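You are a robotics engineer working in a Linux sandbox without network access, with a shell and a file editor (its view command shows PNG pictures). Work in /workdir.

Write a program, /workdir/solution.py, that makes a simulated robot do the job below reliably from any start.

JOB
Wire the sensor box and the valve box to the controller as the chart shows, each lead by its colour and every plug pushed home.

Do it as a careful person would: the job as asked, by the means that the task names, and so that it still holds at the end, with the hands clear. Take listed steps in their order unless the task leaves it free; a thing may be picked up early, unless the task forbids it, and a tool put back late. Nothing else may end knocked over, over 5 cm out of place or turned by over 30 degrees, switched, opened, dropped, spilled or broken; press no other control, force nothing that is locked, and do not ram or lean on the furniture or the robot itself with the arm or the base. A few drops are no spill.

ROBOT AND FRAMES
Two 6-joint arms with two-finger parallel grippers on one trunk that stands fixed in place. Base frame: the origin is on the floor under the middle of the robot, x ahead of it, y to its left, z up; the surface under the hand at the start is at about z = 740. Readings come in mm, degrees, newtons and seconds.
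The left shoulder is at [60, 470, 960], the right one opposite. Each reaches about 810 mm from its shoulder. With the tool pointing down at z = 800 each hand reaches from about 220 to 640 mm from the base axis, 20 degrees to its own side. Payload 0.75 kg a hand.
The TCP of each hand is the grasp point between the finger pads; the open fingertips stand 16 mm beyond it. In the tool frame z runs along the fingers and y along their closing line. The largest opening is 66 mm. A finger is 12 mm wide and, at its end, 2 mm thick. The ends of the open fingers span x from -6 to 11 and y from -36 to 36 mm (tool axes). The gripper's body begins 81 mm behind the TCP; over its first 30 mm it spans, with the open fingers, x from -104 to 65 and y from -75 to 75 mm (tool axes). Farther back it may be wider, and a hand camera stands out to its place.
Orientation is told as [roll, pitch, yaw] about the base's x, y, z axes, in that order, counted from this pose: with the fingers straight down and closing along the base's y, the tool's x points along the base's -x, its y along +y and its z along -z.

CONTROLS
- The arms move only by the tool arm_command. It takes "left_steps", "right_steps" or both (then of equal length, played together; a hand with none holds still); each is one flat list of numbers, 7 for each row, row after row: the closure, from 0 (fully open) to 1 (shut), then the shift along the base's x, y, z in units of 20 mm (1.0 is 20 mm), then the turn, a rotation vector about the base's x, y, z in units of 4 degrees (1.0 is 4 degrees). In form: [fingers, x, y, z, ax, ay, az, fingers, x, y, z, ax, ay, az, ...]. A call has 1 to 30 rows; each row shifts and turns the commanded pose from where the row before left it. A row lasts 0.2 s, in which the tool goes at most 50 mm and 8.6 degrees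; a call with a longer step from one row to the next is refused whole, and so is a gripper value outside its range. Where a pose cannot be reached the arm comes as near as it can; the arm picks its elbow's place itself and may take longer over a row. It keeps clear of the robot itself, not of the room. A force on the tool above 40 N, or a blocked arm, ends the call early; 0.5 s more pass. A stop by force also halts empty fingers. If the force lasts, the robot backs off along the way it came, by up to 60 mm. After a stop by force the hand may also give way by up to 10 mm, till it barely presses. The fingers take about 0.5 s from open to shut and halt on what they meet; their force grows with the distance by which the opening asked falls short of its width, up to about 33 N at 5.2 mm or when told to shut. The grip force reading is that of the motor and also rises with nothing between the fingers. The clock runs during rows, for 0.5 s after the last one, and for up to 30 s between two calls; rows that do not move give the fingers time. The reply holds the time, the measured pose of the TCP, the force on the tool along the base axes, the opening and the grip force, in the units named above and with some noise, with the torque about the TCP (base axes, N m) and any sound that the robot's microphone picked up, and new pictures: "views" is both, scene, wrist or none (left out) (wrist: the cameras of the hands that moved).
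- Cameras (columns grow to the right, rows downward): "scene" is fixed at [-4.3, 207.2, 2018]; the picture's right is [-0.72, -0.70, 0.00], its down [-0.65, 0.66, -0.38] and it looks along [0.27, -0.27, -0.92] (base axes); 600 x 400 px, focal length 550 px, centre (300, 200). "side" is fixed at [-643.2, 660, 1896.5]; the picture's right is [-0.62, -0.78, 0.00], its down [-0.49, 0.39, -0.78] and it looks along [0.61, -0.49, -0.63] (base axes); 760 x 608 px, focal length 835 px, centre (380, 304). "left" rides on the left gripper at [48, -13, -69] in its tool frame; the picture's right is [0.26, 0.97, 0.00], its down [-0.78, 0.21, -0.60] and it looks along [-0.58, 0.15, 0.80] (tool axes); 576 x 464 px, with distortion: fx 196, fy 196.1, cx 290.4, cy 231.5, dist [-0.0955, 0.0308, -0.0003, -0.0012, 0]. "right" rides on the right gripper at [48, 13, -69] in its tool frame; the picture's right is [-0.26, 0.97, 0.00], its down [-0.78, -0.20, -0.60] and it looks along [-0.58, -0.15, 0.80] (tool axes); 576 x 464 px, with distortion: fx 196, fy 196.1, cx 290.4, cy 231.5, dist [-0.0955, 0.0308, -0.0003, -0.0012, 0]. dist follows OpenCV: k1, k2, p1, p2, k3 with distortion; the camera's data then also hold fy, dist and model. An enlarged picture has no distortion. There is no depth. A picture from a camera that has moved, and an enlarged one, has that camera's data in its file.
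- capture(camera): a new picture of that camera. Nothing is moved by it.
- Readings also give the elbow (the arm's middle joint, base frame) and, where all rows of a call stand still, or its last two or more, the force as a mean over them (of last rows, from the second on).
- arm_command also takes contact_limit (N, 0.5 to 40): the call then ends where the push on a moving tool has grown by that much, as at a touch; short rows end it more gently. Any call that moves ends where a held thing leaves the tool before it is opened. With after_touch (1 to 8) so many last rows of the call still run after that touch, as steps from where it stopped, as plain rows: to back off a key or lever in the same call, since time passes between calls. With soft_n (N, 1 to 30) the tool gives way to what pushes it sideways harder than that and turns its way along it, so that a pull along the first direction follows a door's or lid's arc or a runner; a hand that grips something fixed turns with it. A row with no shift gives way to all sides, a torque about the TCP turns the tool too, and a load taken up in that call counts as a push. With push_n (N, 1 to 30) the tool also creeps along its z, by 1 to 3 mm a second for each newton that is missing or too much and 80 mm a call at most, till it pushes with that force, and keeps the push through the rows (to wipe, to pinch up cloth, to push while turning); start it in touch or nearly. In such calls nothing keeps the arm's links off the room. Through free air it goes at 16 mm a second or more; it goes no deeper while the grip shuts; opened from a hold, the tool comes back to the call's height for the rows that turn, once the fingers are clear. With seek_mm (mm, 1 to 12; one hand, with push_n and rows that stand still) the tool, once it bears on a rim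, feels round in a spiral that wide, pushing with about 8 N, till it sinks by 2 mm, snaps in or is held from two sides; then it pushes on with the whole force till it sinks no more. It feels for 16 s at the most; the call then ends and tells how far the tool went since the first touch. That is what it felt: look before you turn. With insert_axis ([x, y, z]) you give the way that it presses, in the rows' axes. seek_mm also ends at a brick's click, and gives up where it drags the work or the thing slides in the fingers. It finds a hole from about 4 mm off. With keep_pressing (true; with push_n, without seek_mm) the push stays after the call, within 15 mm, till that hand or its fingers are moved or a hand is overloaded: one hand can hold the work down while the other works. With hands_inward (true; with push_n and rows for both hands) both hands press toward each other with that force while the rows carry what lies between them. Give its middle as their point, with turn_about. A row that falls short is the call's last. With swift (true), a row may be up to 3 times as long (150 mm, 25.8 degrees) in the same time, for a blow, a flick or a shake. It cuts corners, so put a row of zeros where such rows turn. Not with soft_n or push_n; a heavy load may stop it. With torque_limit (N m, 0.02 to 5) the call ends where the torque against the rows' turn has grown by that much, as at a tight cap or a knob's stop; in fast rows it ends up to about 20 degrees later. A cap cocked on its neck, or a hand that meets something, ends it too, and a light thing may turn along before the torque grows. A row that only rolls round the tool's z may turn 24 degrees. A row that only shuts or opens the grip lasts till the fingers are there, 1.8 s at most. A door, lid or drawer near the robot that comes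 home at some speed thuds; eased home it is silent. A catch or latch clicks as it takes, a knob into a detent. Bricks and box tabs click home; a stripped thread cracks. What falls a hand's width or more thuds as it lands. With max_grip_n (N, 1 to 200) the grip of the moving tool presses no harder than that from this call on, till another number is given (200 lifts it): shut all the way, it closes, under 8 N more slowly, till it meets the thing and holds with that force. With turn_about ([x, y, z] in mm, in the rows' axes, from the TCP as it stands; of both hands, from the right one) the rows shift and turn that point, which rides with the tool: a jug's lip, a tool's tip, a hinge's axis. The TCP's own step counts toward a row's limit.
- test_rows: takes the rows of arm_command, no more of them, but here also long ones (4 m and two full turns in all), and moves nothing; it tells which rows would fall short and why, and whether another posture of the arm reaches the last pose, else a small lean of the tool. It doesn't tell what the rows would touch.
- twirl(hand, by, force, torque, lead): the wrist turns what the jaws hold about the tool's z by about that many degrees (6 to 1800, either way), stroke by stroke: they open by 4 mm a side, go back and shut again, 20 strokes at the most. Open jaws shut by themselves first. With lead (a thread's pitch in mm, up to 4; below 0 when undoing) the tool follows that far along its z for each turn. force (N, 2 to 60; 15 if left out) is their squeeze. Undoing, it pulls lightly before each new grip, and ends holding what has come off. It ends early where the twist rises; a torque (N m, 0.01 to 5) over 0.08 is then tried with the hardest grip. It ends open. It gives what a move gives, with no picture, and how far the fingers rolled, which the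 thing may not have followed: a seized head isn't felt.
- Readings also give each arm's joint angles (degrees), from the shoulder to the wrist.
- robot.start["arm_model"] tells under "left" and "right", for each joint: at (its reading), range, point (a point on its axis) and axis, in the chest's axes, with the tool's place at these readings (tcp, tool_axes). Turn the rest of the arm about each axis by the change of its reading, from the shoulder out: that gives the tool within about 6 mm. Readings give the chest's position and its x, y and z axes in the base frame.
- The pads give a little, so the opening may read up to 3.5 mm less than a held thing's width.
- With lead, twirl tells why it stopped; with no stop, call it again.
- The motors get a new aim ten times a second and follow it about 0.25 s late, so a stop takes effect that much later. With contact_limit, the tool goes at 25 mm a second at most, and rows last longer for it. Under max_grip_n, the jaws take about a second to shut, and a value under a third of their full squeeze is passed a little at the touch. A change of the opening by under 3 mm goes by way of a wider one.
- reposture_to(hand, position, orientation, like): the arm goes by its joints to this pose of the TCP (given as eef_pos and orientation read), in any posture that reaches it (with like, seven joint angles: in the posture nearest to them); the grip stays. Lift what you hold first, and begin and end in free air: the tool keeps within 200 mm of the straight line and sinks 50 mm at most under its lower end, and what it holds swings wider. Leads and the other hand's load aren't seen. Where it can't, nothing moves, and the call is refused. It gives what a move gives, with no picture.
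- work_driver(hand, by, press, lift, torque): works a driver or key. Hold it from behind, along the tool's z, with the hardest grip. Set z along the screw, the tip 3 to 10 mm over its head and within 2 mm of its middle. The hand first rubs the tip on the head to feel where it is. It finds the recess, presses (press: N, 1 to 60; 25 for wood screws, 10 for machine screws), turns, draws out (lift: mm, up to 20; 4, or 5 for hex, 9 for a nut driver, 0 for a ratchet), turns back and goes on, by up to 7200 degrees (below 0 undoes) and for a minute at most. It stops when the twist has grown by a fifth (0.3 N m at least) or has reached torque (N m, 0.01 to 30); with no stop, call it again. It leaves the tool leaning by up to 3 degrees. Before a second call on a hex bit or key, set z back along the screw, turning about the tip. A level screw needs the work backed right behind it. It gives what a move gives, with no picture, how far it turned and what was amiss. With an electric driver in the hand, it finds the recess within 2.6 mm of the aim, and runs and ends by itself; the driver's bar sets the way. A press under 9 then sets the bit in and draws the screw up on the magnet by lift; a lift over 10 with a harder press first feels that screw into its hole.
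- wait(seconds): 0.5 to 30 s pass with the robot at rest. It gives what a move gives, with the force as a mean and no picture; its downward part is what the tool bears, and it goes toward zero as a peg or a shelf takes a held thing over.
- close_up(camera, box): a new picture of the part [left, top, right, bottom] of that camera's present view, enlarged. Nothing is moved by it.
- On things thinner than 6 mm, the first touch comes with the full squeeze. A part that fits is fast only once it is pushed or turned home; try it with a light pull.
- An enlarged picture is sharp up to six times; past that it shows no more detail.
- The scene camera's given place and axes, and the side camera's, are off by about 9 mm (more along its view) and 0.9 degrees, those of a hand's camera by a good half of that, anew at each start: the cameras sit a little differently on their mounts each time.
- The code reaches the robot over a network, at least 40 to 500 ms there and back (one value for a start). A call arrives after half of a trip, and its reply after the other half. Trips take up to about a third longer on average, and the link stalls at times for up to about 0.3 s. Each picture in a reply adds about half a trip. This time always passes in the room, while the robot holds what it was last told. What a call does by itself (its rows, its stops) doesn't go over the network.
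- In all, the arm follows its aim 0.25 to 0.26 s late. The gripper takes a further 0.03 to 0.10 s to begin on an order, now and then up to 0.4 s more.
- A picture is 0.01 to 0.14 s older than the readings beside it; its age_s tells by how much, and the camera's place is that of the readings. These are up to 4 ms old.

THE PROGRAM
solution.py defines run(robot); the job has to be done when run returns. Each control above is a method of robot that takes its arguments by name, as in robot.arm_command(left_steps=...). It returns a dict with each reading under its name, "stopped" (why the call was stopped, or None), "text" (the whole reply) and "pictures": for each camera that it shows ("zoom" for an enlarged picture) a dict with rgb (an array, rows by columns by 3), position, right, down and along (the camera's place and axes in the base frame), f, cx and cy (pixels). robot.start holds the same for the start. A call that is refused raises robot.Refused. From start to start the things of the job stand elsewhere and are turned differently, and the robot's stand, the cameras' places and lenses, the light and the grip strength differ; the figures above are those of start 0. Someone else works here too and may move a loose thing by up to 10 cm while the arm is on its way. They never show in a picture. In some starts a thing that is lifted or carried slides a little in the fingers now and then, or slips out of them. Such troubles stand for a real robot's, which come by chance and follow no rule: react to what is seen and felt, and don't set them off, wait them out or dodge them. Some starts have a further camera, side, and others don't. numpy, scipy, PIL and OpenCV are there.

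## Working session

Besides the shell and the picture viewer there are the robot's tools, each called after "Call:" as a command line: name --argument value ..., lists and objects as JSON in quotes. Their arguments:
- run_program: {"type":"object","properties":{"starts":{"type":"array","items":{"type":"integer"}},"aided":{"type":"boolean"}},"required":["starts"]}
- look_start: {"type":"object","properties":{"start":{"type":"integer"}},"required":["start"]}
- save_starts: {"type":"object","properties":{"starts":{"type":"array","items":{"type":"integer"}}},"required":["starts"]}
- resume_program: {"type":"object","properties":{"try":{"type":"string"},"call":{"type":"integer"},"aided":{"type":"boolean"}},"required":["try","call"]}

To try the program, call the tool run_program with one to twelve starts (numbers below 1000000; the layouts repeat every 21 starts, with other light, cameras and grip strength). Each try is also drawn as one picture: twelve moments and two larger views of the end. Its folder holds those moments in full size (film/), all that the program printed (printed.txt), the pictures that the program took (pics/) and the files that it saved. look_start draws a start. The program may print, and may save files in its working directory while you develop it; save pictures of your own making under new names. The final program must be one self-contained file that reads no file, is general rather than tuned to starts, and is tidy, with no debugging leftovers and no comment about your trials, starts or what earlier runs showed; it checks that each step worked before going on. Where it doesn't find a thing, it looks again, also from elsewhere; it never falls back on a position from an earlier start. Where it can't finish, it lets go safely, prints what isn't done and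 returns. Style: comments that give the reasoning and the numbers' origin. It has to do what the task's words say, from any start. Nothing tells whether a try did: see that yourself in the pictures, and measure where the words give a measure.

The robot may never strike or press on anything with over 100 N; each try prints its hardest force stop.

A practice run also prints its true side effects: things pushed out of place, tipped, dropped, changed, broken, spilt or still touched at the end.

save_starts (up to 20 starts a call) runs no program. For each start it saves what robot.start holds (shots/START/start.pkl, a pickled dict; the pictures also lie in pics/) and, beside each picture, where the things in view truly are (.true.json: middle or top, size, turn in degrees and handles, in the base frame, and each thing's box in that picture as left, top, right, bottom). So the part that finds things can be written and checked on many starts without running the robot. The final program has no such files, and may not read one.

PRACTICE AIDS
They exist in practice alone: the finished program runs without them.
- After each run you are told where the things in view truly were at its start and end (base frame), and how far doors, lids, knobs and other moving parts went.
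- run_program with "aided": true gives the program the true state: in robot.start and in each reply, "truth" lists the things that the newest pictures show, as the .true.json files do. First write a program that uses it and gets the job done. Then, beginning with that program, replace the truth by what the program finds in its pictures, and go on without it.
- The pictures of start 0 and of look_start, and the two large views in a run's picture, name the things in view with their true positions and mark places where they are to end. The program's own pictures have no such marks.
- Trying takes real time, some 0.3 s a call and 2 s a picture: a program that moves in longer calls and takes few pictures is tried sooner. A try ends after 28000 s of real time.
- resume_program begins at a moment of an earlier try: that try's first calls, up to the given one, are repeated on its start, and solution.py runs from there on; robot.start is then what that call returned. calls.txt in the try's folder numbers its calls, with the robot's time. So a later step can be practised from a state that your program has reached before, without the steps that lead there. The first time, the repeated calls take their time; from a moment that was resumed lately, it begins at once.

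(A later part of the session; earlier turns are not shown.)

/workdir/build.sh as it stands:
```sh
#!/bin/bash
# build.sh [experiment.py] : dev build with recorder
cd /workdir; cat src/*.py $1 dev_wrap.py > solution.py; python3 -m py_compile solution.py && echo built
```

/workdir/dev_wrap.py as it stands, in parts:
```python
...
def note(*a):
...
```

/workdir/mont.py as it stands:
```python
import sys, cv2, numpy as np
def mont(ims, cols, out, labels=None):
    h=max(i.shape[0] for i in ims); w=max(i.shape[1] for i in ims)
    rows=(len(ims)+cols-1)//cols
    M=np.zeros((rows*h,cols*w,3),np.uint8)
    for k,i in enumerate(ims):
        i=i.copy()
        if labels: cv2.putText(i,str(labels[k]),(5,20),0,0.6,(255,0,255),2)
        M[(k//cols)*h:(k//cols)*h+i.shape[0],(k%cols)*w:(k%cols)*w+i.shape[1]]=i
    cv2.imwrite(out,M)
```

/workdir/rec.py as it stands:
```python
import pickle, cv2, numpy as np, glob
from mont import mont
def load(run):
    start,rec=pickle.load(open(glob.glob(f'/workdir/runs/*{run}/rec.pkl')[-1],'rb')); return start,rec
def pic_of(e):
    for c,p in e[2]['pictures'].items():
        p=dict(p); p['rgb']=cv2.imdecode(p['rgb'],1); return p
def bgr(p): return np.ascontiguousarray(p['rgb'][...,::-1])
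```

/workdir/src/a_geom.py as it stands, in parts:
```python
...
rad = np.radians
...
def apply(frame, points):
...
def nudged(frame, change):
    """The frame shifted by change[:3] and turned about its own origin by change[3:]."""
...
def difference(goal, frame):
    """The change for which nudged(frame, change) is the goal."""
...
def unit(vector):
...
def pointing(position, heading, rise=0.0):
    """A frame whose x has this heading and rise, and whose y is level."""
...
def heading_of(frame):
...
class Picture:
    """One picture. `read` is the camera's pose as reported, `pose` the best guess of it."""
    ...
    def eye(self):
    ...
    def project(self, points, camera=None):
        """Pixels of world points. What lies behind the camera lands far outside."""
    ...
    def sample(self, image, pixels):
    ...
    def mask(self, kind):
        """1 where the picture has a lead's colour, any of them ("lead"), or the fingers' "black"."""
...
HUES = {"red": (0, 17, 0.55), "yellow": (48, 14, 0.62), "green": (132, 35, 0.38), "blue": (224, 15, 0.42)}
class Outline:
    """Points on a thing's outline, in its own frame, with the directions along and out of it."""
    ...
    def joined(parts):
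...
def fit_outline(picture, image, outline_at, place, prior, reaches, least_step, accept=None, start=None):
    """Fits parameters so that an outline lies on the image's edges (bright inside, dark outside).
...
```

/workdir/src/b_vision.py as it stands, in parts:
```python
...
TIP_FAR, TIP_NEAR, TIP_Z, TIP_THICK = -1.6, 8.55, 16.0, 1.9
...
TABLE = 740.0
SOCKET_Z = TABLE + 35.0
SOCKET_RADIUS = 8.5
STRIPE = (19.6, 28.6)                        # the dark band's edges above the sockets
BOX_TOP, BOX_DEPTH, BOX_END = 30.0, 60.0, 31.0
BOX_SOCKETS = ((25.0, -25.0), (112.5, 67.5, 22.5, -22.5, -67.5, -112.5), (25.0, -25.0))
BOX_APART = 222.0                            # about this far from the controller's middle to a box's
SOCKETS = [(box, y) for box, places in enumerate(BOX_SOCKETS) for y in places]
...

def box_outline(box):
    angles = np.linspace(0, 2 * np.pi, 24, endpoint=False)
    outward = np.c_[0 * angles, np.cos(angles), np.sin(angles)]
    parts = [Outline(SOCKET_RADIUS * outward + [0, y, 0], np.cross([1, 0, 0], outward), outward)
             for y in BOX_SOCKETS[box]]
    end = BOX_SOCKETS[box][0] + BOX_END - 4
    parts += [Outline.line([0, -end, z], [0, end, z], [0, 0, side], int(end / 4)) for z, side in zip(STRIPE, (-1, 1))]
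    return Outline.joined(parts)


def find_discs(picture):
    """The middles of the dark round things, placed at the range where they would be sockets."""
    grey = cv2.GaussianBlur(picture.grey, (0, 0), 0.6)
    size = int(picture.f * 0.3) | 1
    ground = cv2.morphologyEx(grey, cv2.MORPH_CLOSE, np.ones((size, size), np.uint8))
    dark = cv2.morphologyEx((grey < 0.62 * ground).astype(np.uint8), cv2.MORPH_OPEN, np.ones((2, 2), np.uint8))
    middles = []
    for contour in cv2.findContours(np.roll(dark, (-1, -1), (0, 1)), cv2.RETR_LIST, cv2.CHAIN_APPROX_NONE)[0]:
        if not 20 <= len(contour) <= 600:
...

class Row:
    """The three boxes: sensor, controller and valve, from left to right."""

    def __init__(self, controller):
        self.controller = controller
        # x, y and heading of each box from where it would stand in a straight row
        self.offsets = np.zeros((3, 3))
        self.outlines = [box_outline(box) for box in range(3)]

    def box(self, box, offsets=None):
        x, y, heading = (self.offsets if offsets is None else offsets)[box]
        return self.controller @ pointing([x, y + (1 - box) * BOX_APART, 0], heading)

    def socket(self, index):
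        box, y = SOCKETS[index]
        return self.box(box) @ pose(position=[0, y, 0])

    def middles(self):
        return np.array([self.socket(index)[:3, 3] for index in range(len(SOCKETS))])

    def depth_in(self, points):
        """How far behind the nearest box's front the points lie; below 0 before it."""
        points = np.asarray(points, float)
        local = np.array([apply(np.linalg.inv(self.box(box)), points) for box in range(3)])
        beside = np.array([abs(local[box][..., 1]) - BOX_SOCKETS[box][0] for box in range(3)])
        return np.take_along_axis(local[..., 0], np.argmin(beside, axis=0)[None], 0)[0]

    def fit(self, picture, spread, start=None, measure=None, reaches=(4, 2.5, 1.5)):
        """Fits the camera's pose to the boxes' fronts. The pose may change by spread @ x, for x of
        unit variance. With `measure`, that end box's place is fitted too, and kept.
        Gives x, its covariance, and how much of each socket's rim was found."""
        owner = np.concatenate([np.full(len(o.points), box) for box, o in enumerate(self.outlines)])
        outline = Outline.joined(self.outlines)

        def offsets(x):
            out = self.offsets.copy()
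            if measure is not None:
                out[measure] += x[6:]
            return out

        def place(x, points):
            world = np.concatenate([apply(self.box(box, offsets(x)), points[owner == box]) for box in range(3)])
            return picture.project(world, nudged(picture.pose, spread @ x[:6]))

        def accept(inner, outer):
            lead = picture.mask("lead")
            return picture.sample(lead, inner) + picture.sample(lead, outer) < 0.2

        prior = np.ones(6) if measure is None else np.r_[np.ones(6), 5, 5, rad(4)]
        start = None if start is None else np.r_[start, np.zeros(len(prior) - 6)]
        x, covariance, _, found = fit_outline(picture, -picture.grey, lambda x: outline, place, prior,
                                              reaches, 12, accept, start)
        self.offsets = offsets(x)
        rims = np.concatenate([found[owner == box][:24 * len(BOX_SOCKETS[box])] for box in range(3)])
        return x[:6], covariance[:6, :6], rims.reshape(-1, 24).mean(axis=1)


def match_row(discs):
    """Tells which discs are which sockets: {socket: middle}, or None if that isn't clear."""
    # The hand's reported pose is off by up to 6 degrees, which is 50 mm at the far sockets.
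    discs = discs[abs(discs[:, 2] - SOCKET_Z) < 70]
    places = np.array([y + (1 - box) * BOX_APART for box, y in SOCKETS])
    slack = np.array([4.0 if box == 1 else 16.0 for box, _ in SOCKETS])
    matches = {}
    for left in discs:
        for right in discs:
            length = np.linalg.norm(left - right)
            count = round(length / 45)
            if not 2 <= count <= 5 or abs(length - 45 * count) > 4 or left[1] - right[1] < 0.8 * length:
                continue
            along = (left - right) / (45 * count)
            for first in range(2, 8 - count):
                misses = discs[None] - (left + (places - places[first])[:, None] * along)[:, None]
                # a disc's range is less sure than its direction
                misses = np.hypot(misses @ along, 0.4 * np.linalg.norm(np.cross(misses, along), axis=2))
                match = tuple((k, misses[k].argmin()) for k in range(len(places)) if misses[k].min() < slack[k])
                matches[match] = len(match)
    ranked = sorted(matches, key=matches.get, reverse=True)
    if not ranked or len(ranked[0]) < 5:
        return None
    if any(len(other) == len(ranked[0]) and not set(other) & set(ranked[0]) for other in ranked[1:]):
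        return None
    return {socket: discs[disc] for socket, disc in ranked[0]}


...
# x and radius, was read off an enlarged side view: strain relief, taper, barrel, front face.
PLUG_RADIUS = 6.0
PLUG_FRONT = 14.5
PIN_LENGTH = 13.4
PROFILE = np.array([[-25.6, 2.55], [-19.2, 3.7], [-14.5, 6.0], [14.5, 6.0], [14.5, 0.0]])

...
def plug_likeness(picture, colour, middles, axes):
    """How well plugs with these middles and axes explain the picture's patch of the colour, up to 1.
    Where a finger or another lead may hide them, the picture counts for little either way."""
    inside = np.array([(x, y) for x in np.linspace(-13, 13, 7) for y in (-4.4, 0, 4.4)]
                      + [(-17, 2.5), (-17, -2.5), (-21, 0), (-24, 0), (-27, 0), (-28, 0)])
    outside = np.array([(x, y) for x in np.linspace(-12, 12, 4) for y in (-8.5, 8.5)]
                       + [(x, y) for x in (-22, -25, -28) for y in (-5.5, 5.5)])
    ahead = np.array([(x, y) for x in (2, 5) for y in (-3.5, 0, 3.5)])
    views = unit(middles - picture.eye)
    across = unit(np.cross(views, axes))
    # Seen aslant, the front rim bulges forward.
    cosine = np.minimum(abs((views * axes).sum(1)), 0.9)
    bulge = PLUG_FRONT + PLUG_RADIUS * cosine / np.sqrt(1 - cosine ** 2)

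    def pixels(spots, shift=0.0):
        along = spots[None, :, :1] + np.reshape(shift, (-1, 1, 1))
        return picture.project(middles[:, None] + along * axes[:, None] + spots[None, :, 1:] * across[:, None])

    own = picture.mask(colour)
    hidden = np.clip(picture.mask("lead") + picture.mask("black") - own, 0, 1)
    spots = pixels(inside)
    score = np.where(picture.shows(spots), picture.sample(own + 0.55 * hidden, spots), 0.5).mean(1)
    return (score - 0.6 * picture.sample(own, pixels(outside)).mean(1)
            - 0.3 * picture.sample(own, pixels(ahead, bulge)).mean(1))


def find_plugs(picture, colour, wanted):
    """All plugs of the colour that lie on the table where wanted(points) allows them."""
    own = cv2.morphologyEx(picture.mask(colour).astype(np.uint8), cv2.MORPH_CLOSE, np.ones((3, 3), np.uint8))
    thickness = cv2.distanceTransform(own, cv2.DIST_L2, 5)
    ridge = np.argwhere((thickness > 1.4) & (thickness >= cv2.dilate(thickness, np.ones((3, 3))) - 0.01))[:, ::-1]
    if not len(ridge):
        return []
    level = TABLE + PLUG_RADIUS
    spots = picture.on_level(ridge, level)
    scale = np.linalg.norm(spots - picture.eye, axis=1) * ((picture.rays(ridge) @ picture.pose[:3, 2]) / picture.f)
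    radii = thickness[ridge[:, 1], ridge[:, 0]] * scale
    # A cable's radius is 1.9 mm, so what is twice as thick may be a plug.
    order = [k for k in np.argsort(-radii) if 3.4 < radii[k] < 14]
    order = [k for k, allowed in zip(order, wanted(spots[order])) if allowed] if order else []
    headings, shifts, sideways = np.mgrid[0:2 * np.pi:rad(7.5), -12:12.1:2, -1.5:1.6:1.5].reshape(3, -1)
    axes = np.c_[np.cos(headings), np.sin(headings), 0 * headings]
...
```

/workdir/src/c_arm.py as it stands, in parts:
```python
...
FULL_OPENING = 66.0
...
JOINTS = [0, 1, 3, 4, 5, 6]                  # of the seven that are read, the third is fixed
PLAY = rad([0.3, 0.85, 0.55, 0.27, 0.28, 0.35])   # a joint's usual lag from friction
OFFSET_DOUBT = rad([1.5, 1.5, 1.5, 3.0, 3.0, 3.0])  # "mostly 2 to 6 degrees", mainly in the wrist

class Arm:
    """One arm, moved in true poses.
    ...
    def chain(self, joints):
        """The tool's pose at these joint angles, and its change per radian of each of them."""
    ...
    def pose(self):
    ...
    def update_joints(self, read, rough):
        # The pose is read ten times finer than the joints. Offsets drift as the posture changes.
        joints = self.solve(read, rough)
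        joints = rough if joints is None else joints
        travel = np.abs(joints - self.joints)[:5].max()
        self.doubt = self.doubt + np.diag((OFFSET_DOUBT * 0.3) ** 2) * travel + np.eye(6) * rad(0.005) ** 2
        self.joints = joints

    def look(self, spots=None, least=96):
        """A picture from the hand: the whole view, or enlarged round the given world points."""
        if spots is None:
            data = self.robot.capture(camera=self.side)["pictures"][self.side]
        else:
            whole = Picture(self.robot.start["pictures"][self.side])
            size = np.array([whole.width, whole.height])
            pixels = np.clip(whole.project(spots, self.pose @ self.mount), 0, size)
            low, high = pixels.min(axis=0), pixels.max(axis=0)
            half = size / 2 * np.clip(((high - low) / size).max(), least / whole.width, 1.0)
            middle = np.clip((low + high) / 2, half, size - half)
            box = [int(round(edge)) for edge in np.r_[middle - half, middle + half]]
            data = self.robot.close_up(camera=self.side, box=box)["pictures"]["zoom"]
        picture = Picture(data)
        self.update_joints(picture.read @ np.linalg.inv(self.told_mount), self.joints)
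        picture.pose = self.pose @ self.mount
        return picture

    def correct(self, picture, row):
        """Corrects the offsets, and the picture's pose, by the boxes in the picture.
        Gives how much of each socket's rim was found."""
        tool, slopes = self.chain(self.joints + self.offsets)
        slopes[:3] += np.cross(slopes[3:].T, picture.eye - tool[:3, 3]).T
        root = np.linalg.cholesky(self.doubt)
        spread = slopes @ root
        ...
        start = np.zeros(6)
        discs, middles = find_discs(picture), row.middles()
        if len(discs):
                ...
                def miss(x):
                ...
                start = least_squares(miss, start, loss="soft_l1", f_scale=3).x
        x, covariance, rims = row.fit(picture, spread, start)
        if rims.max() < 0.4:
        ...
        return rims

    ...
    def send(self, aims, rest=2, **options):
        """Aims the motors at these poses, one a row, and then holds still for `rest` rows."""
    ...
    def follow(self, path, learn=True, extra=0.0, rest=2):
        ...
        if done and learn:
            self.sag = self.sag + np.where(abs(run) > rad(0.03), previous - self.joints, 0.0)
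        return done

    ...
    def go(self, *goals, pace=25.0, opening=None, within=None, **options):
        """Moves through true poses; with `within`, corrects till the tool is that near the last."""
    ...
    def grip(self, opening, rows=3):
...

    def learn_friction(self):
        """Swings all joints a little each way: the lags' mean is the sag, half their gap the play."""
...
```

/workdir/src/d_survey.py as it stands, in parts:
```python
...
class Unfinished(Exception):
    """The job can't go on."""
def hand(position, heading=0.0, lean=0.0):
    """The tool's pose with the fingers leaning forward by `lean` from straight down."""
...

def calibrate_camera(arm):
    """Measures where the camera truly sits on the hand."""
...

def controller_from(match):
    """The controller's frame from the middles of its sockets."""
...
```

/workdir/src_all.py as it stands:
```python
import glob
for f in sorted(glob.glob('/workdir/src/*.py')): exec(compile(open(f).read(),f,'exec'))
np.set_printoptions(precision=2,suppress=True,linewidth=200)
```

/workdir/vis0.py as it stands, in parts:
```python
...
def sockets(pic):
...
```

```bash
cd /workdir && python3 t9.py 007_start12 | sed -n '2,58p' | cut -d']' -f2- ; python3 - <<'EOF'
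import sys; sys.path.insert(0,'/workdir')
from rec import *
start,rec=load('007_start12')
for i in range(7,16): print(rec[i][0],rec[i][2]['left_eef_pos'],rec[i][2]['left_orientation'],rec[i][2]['left_joint angles'],rec[i][2]['time_s'])
print(rec[12][2]['text'])
EOF
```

```text
 dAim [-29.42 -40.97  71.75 -12.56 -49.05 -22.68] dq [-29.81 -42.16  71.49 -11.39 -47.97 -24.25] lead [ 0.39  1.19  0.26 -1.18 -1.08  1.57]
 dAim [ 19.37  52.86 -29.74 -40.06 -18.24  54.19] dq [ 19.2   53.1  -28.07 -40.9  -20.24  54.99] lead [ 0.56  0.95 -1.41 -0.34  0.91  0.77]
 dAim [ 2.  2. -2.  2.  2.  2.] dq [ 2.32  2.04 -1.86  1.23  2.17  2.81] lead [ 0.24  0.91 -1.55  0.43  0.74 -0.04]
 dAim [-4. -4.  4. -4. -4. -4.] dq [-3.53 -2.8   3.1  -3.54 -3.69 -4.58] lead [-0.23 -0.29 -0.65 -0.02  0.43  0.54]
 dAim [ 2.  2. -2.  2.  2.  2.] dq [ 1.46  0.73 -0.9   1.18  1.62  2.99] lead [ 0.31  0.98 -1.75  0.8   0.82 -0.46]
 dAim [-4. -4.  4. -4. -4. -4.] dq [-3.47 -2.83  3.05 -3.13 -3.73 -4.27] lead [-0.22 -0.19 -0.79 -0.07  0.55 -0.18]
 dAim [ 3.29 -0.42 -6.73  9.97  7.39 -2.95] dq [ 2.66 -0.62 -6.24 10.16  7.28 -3.99] lead [ 0.41  0.   -1.28 -0.27  0.65  0.86]
 dAim [ 0.1   1.15  1.4  -1.92 -0.43  1.58] dq [ 0.05  0.    1.23 -2.16 -0.68  2.  ] lead [ 0.46  1.15 -1.1  -0.03  0.91  0.44]
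 dAim [ 0.05  0.21 -1.68  1.93  0.78 -0.95] dq [ 0.12  0.43 -1.39  1.62  1.   -0.57] lead [ 0.38  0.93 -1.39  0.28  0.7   0.06]
 dAim [ 0.12  1.19  2.88 -4.35 -2.43  3.92] dq [ 0.1   1.01  2.28 -4.03 -2.49  3.57] lead [ 0.41  1.1  -0.8  -0.04  0.76  0.41]
 dAim [ 0.02  0.18 -1.27  1.38  0.59  0.09] dq [ 0.08  0.35 -0.54  0.92  0.36  0.2 ] lead [ 0.36  0.93 -1.52  0.42  0.98  0.29]
 dAim [-0.52 -1.32  1.13 -1.23 -0.3  -0.39] dq [-0.21 -0.31  0.34 -0.39  0.04 -0.57] lead [ 0.05 -0.09 -0.73 -0.41  0.64  0.48]
 dAim [-6.1   4.34 -1.34 -3.32 -5.38 -0.71] dq [-6.03  3.44 -0.68 -3.68 -5.37 -0.26] lead [-0.02  0.81 -1.39 -0.05  0.64  0.03]
 dAim [-0.06 -1.4   1.22  1.22 -0.   -0.44] dq [-0.36 -0.39  0.84  0.85 -0.62 -0.7 ] lead [ 0.28 -0.19 -1.01  0.32  1.26  0.29]
 dAim [ 0.82  1.28 -1.48 -1.32  0.27  0.53] dq [ 0.58  0.35 -1.22 -0.61  0.55  0.18] lead [ 0.52  0.73 -1.27 -0.39  0.97  0.64]
 dAim [ 6.66 -4.72  2.72  3.67  5.4   2.55] dq [ 6.52 -3.8   2.43  3.24  5.18  2.43] lead [ 0.66 -0.19 -0.98  0.04  1.19  0.76]
 dAim [ 0.13  1.38 -1.58 -1.27  0.22  0.11] dq [ 0.35  0.34 -1.16 -1.19  0.31  0.34] lead [ 0.45  0.86 -1.4  -0.04  1.1   0.53]
 dAim [-0.73 -1.24  1.44  1.61 -0.36 -0.49] dq [-0.3  -0.1   0.82  1.14 -0.2  -0.13] lead [ 0.01 -0.27 -0.78  0.43  0.94  0.17]
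 dAim [  7.64   1.47   7.43 -10.38  -0.35  17.53] dq [  7.23   0.24   7.63 -11.09  -0.44  18.35] lead [ 0.41  0.96 -0.98  1.14  1.03 -0.65]
 dAim [-0.4   0.27 -0.73  2.03 -0.32 -1.24] dq [ 0.    0.32 -0.38  2.23  0.18 -1.31] lead [ 0.01  0.91 -1.34  0.94  0.53 -0.58]
 dAim [-0.04 -0.86  0.95 -1.39 -0.32  0.44] dq [ 0.01 -0.04  0.73 -1.44 -0.94  0.31] lead [-0.04  0.08 -1.12  0.99  1.15 -0.44]
 dAim [ -7.44   0.63  -9.16  10.38   1.25 -17.68] dq [ -7.47  -0.17  -8.82  11.02   1.49 -18.18] lead [-0.01  0.87 -1.46  0.36  0.91  0.05]
 dAim [ 0.02 -0.01  0.98 -1.83 -0.62  0.87] dq [ 0.01  0.03  0.49 -2.03 -0.49  1.26] lead [-0.    0.83 -0.98  0.55  0.78 -0.34]
 dAim [ 0.01 -0.8  -0.82  1.38  0.24 -0.77] dq [-0.04 -0.05 -0.23  1.4   0.3  -0.83] lead [ 0.05  0.07 -1.57  0.53  0.72 -0.28]
 dAim [-4.53 -1.39  3.55 -2.92 -3.91 -1.4 ] dq [-4.37 -1.23  2.88 -2.51 -3.72 -1.35] lead [-0.11 -0.08 -0.9   0.13  0.53 -0.34]
 dAim [-0.1  -0.15  0.01  0.79 -0.   -0.06] dq [-0.32 -0.15  0.06  1.14 -0.34 -1.04] lead [ 0.11 -0.08 -0.96 -0.22  0.87  0.64]
 dAim [ 0.58  0.   -0.66 -1.54  0.19  1.17] dq [-0.01 -0.02 -0.07 -1.27  0.07  0.97] lead [ 0.7  -0.06 -1.54 -0.49  0.99  0.84]
 dAim [ 3.84  2.69 -4.34  3.83  3.88 -0.72] dq [ 3.94  1.8  -4.35  3.01  3.7   0.26] lead [ 0.61  0.83 -1.54  0.33  1.17 -0.14]
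 dAim [-0.46  0.1   0.01  0.23  0.18 -0.8 ] dq [ 0.    0.04  0.01  0.12  0.13 -0.57] lead [ 0.14  0.89 -1.53  0.43  1.21 -0.37]
 dAim [-0.11  0.05  0.01  0.1   0.05 -0.23] dq [ 0.    0.2  -0.23  0.36  0.46 -0.55] lead [ 0.02  0.74 -1.29  0.17  0.8  -0.04]
 dAim [-2.45  3.45 -1.15 -3.72 -3.49  2.05] dq [-2.44  3.33 -0.97 -3.11 -3.33  1.12] lead [ 0.01  0.86 -1.46 -0.43  0.64  0.89]
 dAim [-0.06  0.23 -0.02 -0.09 -0.    0.77] dq [-0.01  0.13 -0.08 -0.65 -0.07  1.39] lead [-0.03  0.95 -1.41  0.13  0.71  0.27]
 dAim [-0.05  0.1   0.47  0.99  0.13 -0.75] dq [-0.06  0.27  0.1   1.43  0.29 -0.78] lead [-0.02  0.78 -1.04 -0.31  0.55  0.3 ]
 dAim [ 3.64 -5.34  2.81  1.22  2.79  0.57] dq [ 3.2  -4.5   2.86  0.32  2.27  1.01] lead [ 0.42 -0.06 -1.08  0.6   1.07 -0.13]
 dAim [ 0.18 -0.26 -0.52  0.9   0.52 -0.7 ] dq [ 0.23 -0.17 -0.04  0.96  0.63 -0.62] lead [ 0.37 -0.14 -1.56  0.53  0.96 -0.22]
 dAim [-0.31 -0.08 -0.01 -0.49 -0.25  0.18] dq [ 0.01 -0.03 -0.11  0.16 -0.02 -0.35] lead [ 0.05 -0.2  -1.47 -0.12  0.73  0.32]
 dAim [ 3.15 -0.96  3.25 -2.32  0.57  5.38] dq [ 2.96 -0.92  2.38 -2.31  0.58  5.23] lead [ 0.23 -0.24 -0.59 -0.12  0.72  0.47]
 dAim [-0.33 -0.04  0.51  0.   -0.28  0.15] dq [-0.01 -0.12  0.79 -0.8  -0.58  0.71] lead [-0.09 -0.15 -0.87  0.68  1.01 -0.09]
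 dAim [-0.07  0.66 -0.75  0.43  0.56 -0.7 ] dq [-0.01 -0.01 -0.02  0.09  0.46 -0.01] lead [-0.15  0.51 -1.6   1.02  1.11 -0.77]
 dAim [-3.96  1.19 -3.52  3.13 -1.07 -6.7 ] dq [-3.87  0.71 -3.67  4.19 -0.42 -7.7 ] lead [-0.23  0.99 -1.45 -0.04  0.46  0.23]
 dAim [-0.08  0.47  0.63 -1.49 -0.52  1.14] dq [-0.21  0.4   0.25 -1.45 -0.64  0.9 ] lead [-0.1   1.06 -1.07 -0.08  0.59  0.46]
 dAim [ 0.39  0.07 -0.55  0.8   0.26  0.1 ] dq [ 0.01  0.24 -0.02  0.45  0.02  0.22] lead [ 0.27  0.88 -1.61  0.27  0.82  0.35]
 dAim [ 2.77 -4.45  1.71  2.43  3.15 -1.14] dq [ 2.92 -3.7   0.79  3.11  3.64 -1.16] lead [ 0.12  0.13 -0.69 -0.41  0.33  0.36]
 dAim [-0.56 -0.06  0.36 -1.37 -0.71  0.36] dq [-0.35 -0.04  0.64 -1.86 -1.32  0.49] lead [-0.09  0.12 -0.97  0.08  0.95  0.23]
 dAim [ 0.5  -0.01 -0.94  1.69  0.99 -0.51] dq [ 0.21 -0.08 -0.18  1.2   1.03 -0.18] lead [ 0.21  0.18 -1.73  0.57  0.9  -0.1 ]
 dAim [-2.86  4.79 -3.2  -1.49 -2.4  -1.12] dq [-2.47  3.77 -3.04 -1.09 -2.36 -0.74] lead [-0.18  1.21 -1.89  0.17  0.86 -0.48]
 dAim [-0.04  0.29 -0.16  0.79  0.32 -0.38] dq [-0.1   0.47 -0.41  0.93  0.44 -0.82] lead [-0.12  1.03 -1.64  0.02  0.74 -0.04]
 dAim [ 0.43 -1.    0.91 -1.33 -0.48  0.63] dq [ 0.08 -0.09  0.1  -1.22 -0.17  0.42] lead [ 0.23  0.12 -0.83 -0.08  0.43  0.17]
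 dAim [-5.93  0.87 -0.93  2.04 -3.13 -5.63] dq [-5.71  0.    0.07  2.06 -3.86 -5.89] lead [ 0.01  0.98 -1.83 -0.11  1.16  0.44]
 dAim [ 0.5   0.08 -0.36 -1.21  0.92  0.64] dq [ 0.07  0.18 -0.62 -1.05  1.03  0.37] lead [ 0.44  0.89 -1.56 -0.27  1.06  0.7 ]
 dAim [ 0.08 -0.91  0.93  1.03 -0.47  0.08] dq [ 0.1  -0.03  0.24  0.93 -0.27  0.11] lead [ 0.42  0.   -0.88 -0.17  0.86  0.67]
 dAim [ 5.25 -2.36  3.48 -3.05  2.41  6.43] dq [ 5.29 -2.23  3.65 -3.54  2.29  6.99] lead [ 0.38 -0.13 -1.05  0.31  0.97  0.11]
 dAim [-0.4  -0.12 -0.84  1.67 -0.25 -0.75] dq [-0.   -0.22 -0.38  1.97 -0.17 -0.58] lead [-0.02 -0.03 -1.51  0.01  0.89 -0.06]
 dAim [-0.04  0.91  0.85 -1.48  0.28  0.01] dq [-0.    0.09  0.34 -1.6   0.26  0.03] lead [-0.06  0.8  -1.    0.13  0.91 -0.08]
 dAim [-17.66 -48.16  27.32  38.39  17.55 -50.  ] dq [-18.13 -48.42  26.29  39.77  19.36 -51.52] lead [ 0.41  1.05  0.03 -1.25 -0.91  1.44]
right
 dAim [-23.91 -59.    82.43 -12.61 -41.96 -17.09] dq [-24.57 -60.09  81.45 -11.09 -40.54 -19.03] lead [ 0.66  1.09  0.98 -1.53 -1.43  1.95]
wait [424.9, 207.8, 852.7] [2.2, -35.8, -6.6] [45.9, 17.4, 0.0, 118.1, -56.5, 28.6, 87.0] 27.1
wait [424.8, 208.0, 852.9] [2.2, -35.8, -6.6] [45.9, 17.3, 0.0, 118.1, -56.5, 28.6, 87.0] 29.7
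wait [425.0, 208.2, 852.8] [2.2, -35.8, -6.6] [45.9, 17.3, 0.0, 118.2, -56.5, 28.6, 87.0] 32.4
arm_command [423.9, 185.3, 878.8] [-0.2, -34.8, -0.1] [48.6, 16.8, 0.0, 111.8, -46.3, 35.9, 83.1] 35.3
arm_command [422.4, 188.7, 874.8] [0.2, -35.3, -0.5] [48.7, 16.8, 0.0, 113.0, -48.4, 35.3, 85.0] 37.5
arm_command [424.1, 185.1, 876.8] [-0.3, -34.9, 0.8] [48.8, 17.3, 0.0, 111.6, -46.9, 36.3, 84.5] 39.8
arm_command [420.2, 188.3, 861.7] [0.2, -35.2, -0.7] [48.9, 18.2, 0.0, 113.9, -50.9, 33.8, 88.1] 42.3
arm_command [420.2, 186.9, 860.7] [-0.3, -34.8, 0.5] [49.0, 18.6, 0.0, 113.4, -50.1, 34.1, 88.4] 44.7
arm_command [420.8, 189.6, 861.8] [0.4, -35.0, -0.4] [48.8, 18.3, 0.0, 113.6, -50.3, 34.2, 87.7] 47.0
time_s: 39.8
left_eef_pos: [424.1, 185.1, 876.8]
left_orientation: [-0.3, -34.9, 0.8]
left_wrist_force: [-1.4, 1.2, 1.3]
left_mean force: [-1.66, 2.12, 1.06]
left_wrist_torque: [0.01, 0.03, 0.02]
left_gripper_width: 66.0
left_grasp_force: 0.0
left_joint angles: [48.8, 17.3, 0.0, 111.6, -46.9, 36.3, 84.5]
left_elbow: [158.4, 359.1, 1229.0]
right_eef_pos: [276.6, -382.1, 956.7]
right_orientation: [1.3, -20.1, -0.1]
right_wrist_force: [0.4, 1.2, -0.2]
right_mean force: [0.56, 0.76, -0.31]
right_wrist_torque: [0.01, -0.02, -0.03]
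right_gripper_width: 65.9
right_grasp_force: 0.1
right_joint angles: [29.5, -32.9, 0.0, 142.3, -10.9, 52.8, 34.6]
right_elbow: [-39.4, -527.2, 1244.3]
left joints allow a turn about the tool's z of: [260.0, -90.0]
chest position: [-0.2, 0.1, 960.1]
chest axes: [[1.0, 0.0, 0.0], [0.0, 1.0, 0.0], [0.0, 0.0, 1.0]]
```

```bash
cd /workdir && python3 - <<'EOF'
s=open('src/b_vision.py').read()
s=s.replace("SOCKET_Z = TABLE + 35.0","SOCKET_Z = TABLE + 36.0")
s=s.replace("STRIPE = (19.6, 28.6)                        # the dark band's edges above the sockets\n","")
s=s.replace("BOX_APART = 222.0 ","BOX_APART = 225.0 ")
a=s.index("def box_outline(box):"); b=s.index("def find_discs")
s=s[:a]+s[b:]
a=s.index("class Row:"); b=s.index("    def depth_in")
s=s[:a]+'''class Row:
    """The three boxes: sensor, controller and valve, from left to right. `numbers` holds the
    controller's x, y, z and heading, then each end box's x, y and heading from a straight row."""

    def __init__(self, numbers):
        self.numbers = np.array(numbers, float)
        self.frame = pointing(self.numbers[:3], self.numbers[3])
        self.table = self.numbers[2] - (SOCKET_Z - TABLE)
        ends = self.numbers[4:].reshape(2, 3)
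        self.boxes = [self.frame @ pointing([x, y + (1 - box) * BOX_APART, 0], heading)
                      for box, (x, y, heading) in enumerate([ends[0], np.zeros(3), ends[1]])]
        self.sockets = np.array([self.boxes[box] @ pose(position=[0, y, 0]) for box, y in SOCKETS])
        self.middles = self.sockets[:, :3, 3]

'''+s[b:]
s=s.replace("np.linalg.inv(self.box(box)), points) for box in range(3)])","np.linalg.inv(box), points) for box in self.boxes])")
a=s.index("    def fit(self, picture, spread"); b=s.index("def match_row")
s=s[:a]+'''    def fit(self, picture, spread, start, reaches):
        """Fits the camera's pose to the sockets' rims. The pose may change by spread @ x, for x of
        unit variance. Gives x, its covariance, and how much of each socket's rim was found."""
        angles = np.linspace(0, 2 * np.pi, 24, endpoint=False)
        spokes = np.c_[0 * angles, np.cos(angles), np.sin(angles)]
        outline = Outline.joined([Outline(apply(socket, SOCKET_RADIUS * spokes),
                                          np.cross([1, 0, 0], spokes) @ socket[:3, :3].T, spokes @ socket[:3, :3].T)
                                  for socket in self.sockets])

        def accept(inner, outer):
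            lead = picture.mask("lead")
            return picture.sample(lead, inner) + picture.sample(lead, outer) < 0.2

        x, covariance, _, found = fit_outline(
            picture, -picture.grey, lambda x: outline,
            lambda x, points: picture.project(points, nudged(picture.pose, spread @ x)),
            np.ones(6), reaches, 12, accept, start)
        return x, covariance, found.reshape(-1, len(angles)).mean(axis=1)


'''+s[b:]
s=s.replace("""PLUG_RADIUS = 6.0
PLUG_FRONT = 14.5
PIN_LENGTH = 13.4
PROFILE = np.array([[-25.6, 2.55], [-19.2, 3.7], [-14.5, 6.0], [14.5, 6.0], [14.5, 0.0]])""","""PLUG_RADIUS = 6.38
PLUG_FRONT = 15.4
PIN_LENGTH = 14.2
PROFILE = np.array([[-27.2, 2.7], [-20.4, 3.93], [-PLUG_FRONT, PLUG_RADIUS], [PLUG_FRONT, PLUG_RADIUS], [PLUG_FRONT, 0]])""")
s=s.replace("""np.linspace(-13, 13, 7) for y in (-4.4, 0, 4.4)]
                      + [(-17, 2.5), (-17, -2.5), (-21, 0), (-24, 0), (-27, 0), (-28, 0)])
    outside = np.array([(x, y) for x in np.linspace(-12, 12, 4) for y in (-8.5, 8.5)]
                       + [(x, y) for x in (-22, -25, -28) for y in (-5.5, 5.5)])""","""np.linspace(-14, 14, 7) for y in (-4.7, 0, 4.7)]
                      + [(-18, 2.7), (-18, -2.7), (-22, 0), (-25, 0), (-28, 0), (-30, 0)])
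    outside = np.array([(x, y) for x in np.linspace(-13, 13, 4) for y in (-9, 9)]
                       + [(x, y) for x in (-23, -26, -29) for y in (-5.8, 5.8)])""")
s=s.replace("def find_plugs(picture, colour, wanted):","def find_plugs(picture, colour, table, wanted):").replace("level = TABLE + PLUG_RADIUS","level = table + 6.0")
open('src/b_vision.py','w').write(s)

s=open('src/c_arm.py').read()
s=s.replace("row.middles()","row.middles").replace("row.fit(picture, spread, start)","row.fit(picture, spread, start, (4, 2.5, 1.5))")
s=s.replace("OFFSET_DOUBT = rad([1.5, 1.5, 1.5, 3.0, 3.0, 3.0])","OFFSET_DOUBT = rad([1.2, 1.2, 1.2, 3.5, 2.5, 3.5])")
s=s.replace("np.diag((OFFSET_DOUBT * 0.3) ** 2) * travel + np.eye(6) * rad(0.005) ** 2","np.eye(6) * (rad(0.25) ** 2 * travel + rad(0.03) ** 2)")
s=s.replace("PLAY = rad([0.3, 0.85, 0.55, 0.27, 0.28, 0.35])","PLAY = rad([0.2, 0.5, 0.33, 0.0, 0.0, 0.0])")
s=s.replace("self.sag = self.sag + np.where(abs(run) > rad(0.03), previous - self.joints, 0.0)","self.sag = self.sag + 0.7 * np.where(abs(run) > rad(0.03), previous - self.joints, 0.0)")
a=s.index("    def learn_friction")
s=s[:a].rstrip()+"\n"
open('src/c_arm.py','w').write(s)

s=open('src/d_survey.py').read()
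a=s.index("def controller_from")
s=s[:a]+'''def overview(arm):
    """Two enlarged pictures, of the left and the right of what lies before the fingers."""
    return [arm.look(box=box) for box in ([0, 0, 316, 255], [260, 0, 576, 255])]


def row_from(match):
    """A straight row through the middles of the matched sockets."""
    ys = np.array([y + (1 - box) * BOX_APART for box, y in SOCKETS])[list(match)]
    middles = np.array(list(match.values()))
    left = unit((ys - ys.mean()) @ middles)
    middle = middles.mean(axis=0) - ys.mean() * left
    return Row([*middle[:2], SOCKET_Z, np.arctan2(-left[0], left[1]), *np.zeros(6)])


def adjust(row, arms, sightings):
    """Fits the row and the arms' offsets to all sightings of sockets. A sighting holds an arm, its
    read joint angles, and {socket: its middle in the camera's frame}."""
    prior = np.r_[100, 100, 3, 1, np.tile([3, 3, rad(3)], 2), np.tile(OFFSET_DOUBT, len(arms))]
    usual = np.r_[row.numbers[:2], SOCKET_Z, row.numbers[3], np.zeros(len(prior) - 4)]

    def misses(x):
        numbers = usual + x * prior
        middles, offsets, out = Row(numbers[:10]).middles, numbers[10:].reshape(-1, 6), [x]
        for arm, joints, seen in sightings:
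            camera = arm.chain(joints + offsets[arms.index(arm)])[0] @ arm.mount
            expected, found = apply(np.linalg.inv(camera), middles[list(seen)]), np.array(list(seen.values()))
            ranges = np.linalg.norm(expected, axis=1)
            # A socket's direction is good to 0.5 mm, given the offsets' drift, and its range to 2 %.
            out += [((unit(expected) - unit(found)) * ranges[:, None]).ravel() / 0.5,
                    (np.linalg.norm(found, axis=1) / ranges - 1) / 0.02]
        return np.concatenate(out)

    start = (np.r_[row.numbers, np.concatenate([arm.offsets for arm in arms])] - usual) / prior
    fit = least_squares(misses, start, loss="soft_l1", f_scale=3, max_nfev=30)
    numbers, information = usual + fit.x * prior, fit.jac.T @ fit.jac
    for k, arm in enumerate(arms):
        own = slice(10 + 6 * k, 16 + 6 * k)
        arm.offsets = numbers[own]
        arm.doubt = np.linalg.inv(information[own, own]) * np.outer(prior[own], prior[own]) + np.eye(6) * rad(0.1) ** 2
    note('adjust', fit.cost, len(fit.fun), abs(fit.fun).max(), numbers[:10], np.degrees(numbers[10:]))
    return Row(numbers[:10])


def sight_sockets(arm, row=None):
    """A sighting from where the arm stands, or None, and its pictures. Without a row to go by,
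    the sockets must show their pattern."""
    pictures = overview(arm)
    discs = [find_discs(picture) for picture in pictures]
    discs = np.array([*discs[0], *(disc for disc in discs[1] if all(np.linalg.norm(discs[0] - disc, axis=1) > 20))])
    match = match_row(discs) if len(discs) else None
    if match is None and row is not None and len(discs):
        misses = np.linalg.norm(row.middles[:, None] - discs[None], axis=2)
        match = {socket: discs[miss.argmin()] for socket, miss in enumerate(misses) if miss.min() < 20}
    note('sight', arm.side, len(discs), sorted(match or []))
    if not match:
        return None, pictures
    camera = np.linalg.inv(pictures[0].pose)
    return (arm, arm.joints, {socket: apply(camera, middle) for socket, middle in match.items()}), pictures


def survey(arms):
    """Finds the boxes, and with them the errors of both arms' readings."""
    row, sightings = None, []
    for arm in arms:
        arm.go(parking(arm))
    for arm in arms:
        calibrate_camera(arm)
        for x, y, lean in ((300, 170, 48), (340, 90, 52), (270, 250, 55), (360, 200, 45)):
            arm.go(hand([x, arm.sign * y, 900], 0, rad(lean)), opening=FULL_OPENING)
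            sighting, _ = sight_sockets(arm)
            if sighting:
                break
        else:
            raise Unfinished(f"the {arm.side} camera doesn't find the boxes")
        sightings.append(sighting)
        row = row or row_from({socket: apply(arm.pose @ arm.mount, middle) for socket, middle in sighting[2].items()})
        row = adjust(row, arms, sightings)
        # Nearer views, from the postures of the work, tell the joints' offsets apart.
        for y in (60, 200):
            if arm.go(row.frame @ hand([-130, arm.sign * y, 70], 0, rad(48))):
                sighting, _ = sight_sockets(arm, row)
                sightings += [sighting] if sighting else []
                row = adjust(row, arms, sightings)
        arm.go(parking(arm))
    return row
'''
s=s.replace('def calibrate_camera(arm):','''def parking(arm):
    return hand([290, arm.sign * 400, 930], 0, rad(20))


def calibrate_camera(arm):''')
open('src/d_survey.py','w').write(s)

s=open('src/c_arm.py').read()
a=s.index("    def look("); b=s.index("        picture = Picture(data)")
s=s[:a]+'''    def look(self, spots=None, box=None):
        """An enlarged picture from the hand: of a box of its view, or round some world points."""
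        if box is None:
            whole = Picture(self.robot.start["pictures"][self.side])
            size = np.array([whole.width, whole.height])
            pixels = np.clip(whole.project(spots, self.pose @ self.mount), 0, size)
            low, high = pixels.min(axis=0), pixels.max(axis=0)
            half = size / 2 * np.clip(((high - low) / size).max(), 1 / 6, 1.0)
            middle = np.clip((low + high) / 2, half, size - half)
            box = [int(round(edge)) for edge in np.r_[middle - half, middle + half]]
        data = self.robot.close_up(camera=self.side, box=box)["pictures"]["zoom"]
'''+s[b:]
open('src/c_arm.py','w').write(s)
EOF
cat > exp3.py <<'EOF'

def truth_plugs(robot,colour):
    return [t for t in robot.truth if t['name']==colour+' lab plug']
def tp(robot,colour): return [(t['centre'],t['yaw'],t['tilt']) for t in truth_plugs(robot,colour)]
def around(frame,half):
    return apply(frame,np.array([(x,y,z) for x in (-1,1) for y in (-1,1) for z in (-1,1)])*half)
def run(robot):
    arms=[Arm(robot,s) for s in ('left','right')]
    T={c:truth_plugs(robot,c) for c in HUES}
    row=survey(arms)
    for a,colour,sock in ((arms[0],'red',0),(arms[1],'blue',9)):
        t=max(T[colour],key=lambda t:a.sign*t['centre'][1])
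        plug=pointing(t['centre'],rad(t['yaw']+90))@pose(position=[-1.6,0,0])
        lean=rad(25)
        low=16*np.cos(lean)+TIP_NEAR*np.sin(lean)
        grasp=hand([-2.0,0,low-6+0.5],0,lean)     # tool in the plug's frame
        a.go(nudged(plug@grasp,np.r_[0,0,35,0,0,0]),opening=26,within=3)
        pic=a.look(around(plug,[45,25,10]))
        found=find_plugs(pic,colour,row.table,lambda s:np.linalg.norm(s-plug[:3,3],axis=1)<35)
        note('found',[(p.middle,np.degrees(heading_of(p.frame)),p.frame[2,0],p.sides,p.front,p.back,np.sqrt(np.diag(p.covariance))) for p in found],'truth',plug[:3,3],t['yaw']+90)
        plug=pointing(found[0].middle,heading_of(found[0].frame))
        a.go(nudged(plug@grasp,np.r_[0,0,8,0,0,0]),within=2); note('above',difference(a.pose,plug@grasp)[:3],a.force)
        a.go(plug@grasp); note('down',difference(a.pose,plug@grasp)[:3],a.force)
        a.look(around(plug,[45,25,10]))
        a.grip(0,4); note('grip',a.opening,difference(a.pose,plug@grasp)[:3],a.force)
        held=np.linalg.inv(a.pose)@plug; held[1,3]=0
        a.look(around(plug,[45,25,10])); note(tp(robot,colour))
        a.go(nudged(a.pose,np.r_[0,0,40,0,0,0]))
        a.look(around(a.pose@held,[45,25,10])); note(tp(robot,colour),'expect',apply(a.pose@held,[1.6,0,0]),a.opening)
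        for gap in (40,15,4):
            goal=row.sockets[sock]@pose(position=[-PLUG_FRONT-PIN_LENGTH-gap,0,0])@np.linalg.inv(held)
            a.go(goal,within=1.5)
            pic=a.look(around(row.sockets[sock],[1,110,20])); b=a.pose.copy(); rims=a.correct(pic,row); note('correct',difference(a.pose,b)[:3],rims)
            a.look(around(a.pose@held,[35,20,10])); note(tp(robot,colour),'expect',apply(a.pose@held,[1.6,0,0]),'socket',row.middles[sock])
        a.go(goal,within=1.0); note('tip',apply(np.linalg.inv(row.sockets[sock])@a.pose@held,[PLUG_FRONT+PIN_LENGTH,0,0]))
        for k in range(12):
            a.send([nudged(a.aim,np.r_[row.sockets[sock][:3,0]*d,0,0,0]) for d in (1,2,3)])
            note('tip',apply(np.linalg.inv(row.sockets[sock])@a.pose@held,[PLUG_FRONT+PIN_LENGTH,0,0]),a.force,a.opening)
            if k%3==2: a.look(around(a.pose@held,[35,20,10])); note(tp(robot,colour))
            if abs(a.force[0])>25: break
        a.go(a.pose,learn=False)
        a.grip(26,3); a.go(nudged(a.pose,np.r_[-20,0,50,0,0,0]))
        a.look(around(row.sockets[sock],[45,45,20])); note(tp(robot,colour))
        a.go(parking(a))
    a=arms[1]; a.go(hand([420,-110,860],0,rad(35)))
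    for d in ([0,.4,0,0,0,0],[0,0,-.4,0,0,0],[0,0,0,0,0,rad(.06)]):
        for k in range(18):
            a.send([nudged(a.aim,np.array(d))],rest=0); e=difference(a.aim,a.chain(a.joints)[0]); note('stair',e[:3],np.degrees(e[3:]),np.degrees(a.lead()))
EOF
./build.sh exp3.py
```

```text
built
```

Call:
run_program --starts '[1,3]' --aided true

```text
start 1: the program ran to its end; ended at 275 s after 178 calls; force stops 0; side effects: none; picture: runs/008_start1/film.png
truly, at the start (base frame, mm): red lab lead middle [349.0, 183.0, 743.0]; red lab plug middle [428.0, 258.0, 746.0], turned -63.0 degrees; red lab plug middle [456.0, 204.0, 746.0], turned -63.0 degrees; yellow lab lead middle [317.0, 67.0, 743.0]; yellow lab plug middle [402.0, 134.0, 746.0], turned -67.0 degrees; yellow lab plug middle [425.0, 79.0, 746.0], turned -67.0 degrees; green lab lead middle [275.0, -2.0, 744.0]; green lab plug middle [382.0, 12.0, 746.0], turned -99.0 degrees; green lab plug middle [375.0, -49.0, 746.0], turned -97.0 degrees; blue lab lead middle [350.0, -212.0, 743.0]; blue lab plug middle [452.0, -176.0, 746.0], turned -86.0 degrees; blue lab plug middle [455.0, -235.0, 746.0], turned -86.0 degrees
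truly, at the end (base frame, mm): red lab lead middle [367.0, 255.0, 743.0]; red lab plug middle [486.0, 289.0, 746.0], turned -88.0 degrees; red lab plug middle [456.0, 208.0, 746.0], turned -89.0 degrees; yellow lab lead middle [317.0, 67.0, 743.0]; yellow lab plug middle [402.0, 134.0, 746.0], turned -67.0 degrees; yellow lab plug middle [425.0, 79.0, 746.0], turned -67.0 degrees; green lab lead middle [275.0, -2.0, 744.0]; green lab plug middle [382.0, 12.0, 746.0], turned -99.0 degrees; green lab plug middle [375.0, -49.0, 746.0], turned -97.0 degrees; blue lab lead middle [367.0, -201.0, 743.0]; blue lab plug middle [452.0, -175.0, 746.0], turned -93.0 degrees; blue lab plug middle [486.0, -207.0, 746.0], turned -85.0 degrees; pressure gauge middle [370.0, 655.0, 765.0], turned -90.0 degrees; wiring chart middle [753.0, 12.0, 873.0], turned -93.0 degrees

start 3: the program ran to its end; ended at 257 s after 177 calls; force stops 0; side effects: none; picture: runs/008_start3/film.png
truly, at the start (base frame, mm): red lab lead middle [325.0, 384.0, 743.0]; red lab plug middle [442.0, 399.0, 746.0], turned -95.0 degrees; red lab plug middle [413.0, 338.0, 746.0], turned -98.0 degrees; yellow lab lead middle [354.0, 262.0, 743.0]; yellow lab plug middle [465.0, 257.0, 746.0], turned -104.0 degrees; yellow lab plug middle [443.0, 213.0, 746.0], turned -105.0 degrees; green lab lead middle [313.0, -47.0, 743.0]; green lab plug middle [386.0, 32.0, 746.0], turned -58.0 degrees; green lab plug middle [418.0, -19.0, 746.0], turned -58.0 degrees; blue lab lead middle [283.0, -159.0, 744.0]; blue lab plug middle [386.0, -124.0, 746.0], turned -86.0 degrees; blue lab plug middle [389.0, -183.0, 746.0], turned -89.0 degrees; wiring chart middle [731.0, -25.0,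 873.0], turned -89.0 degrees
truly, at the end (base frame, mm): red lab lead middle [355.0, 365.0, 743.0]; red lab plug middle [475.0, 332.0, 746.0], turned -112.0 degrees; red lab plug middle [422.0, 330.0, 746.0], turned -94.0 degrees; yellow lab lead middle [354.0, 262.0, 743.0]; yellow lab plug middle [465.0, 257.0, 746.0], turned -104.0 degrees; yellow lab plug middle [443.0, 213.0, 746.0], turned -105.0 degrees; green lab lead middle [313.0, -47.0, 743.0]; green lab plug middle [386.0, 32.0, 746.0], turned -58.0 degrees; green lab plug middle [418.0, -19.0, 746.0], turned -58.0 degrees; blue lab lead middle [338.0, -172.0, 743.0]; blue lab plug middle [387.0, -123.0, 746.0], turned -84.0 degrees; blue lab plug middle [474.0, -146.0, 746.0], turned -74.0 degrees; wiring chart middle [731.0, -25.0, 873.0], turned -89.0 degrees; pressure gauge middle [370.0, 705.0, 765.0], turned -90.0 degrees
```

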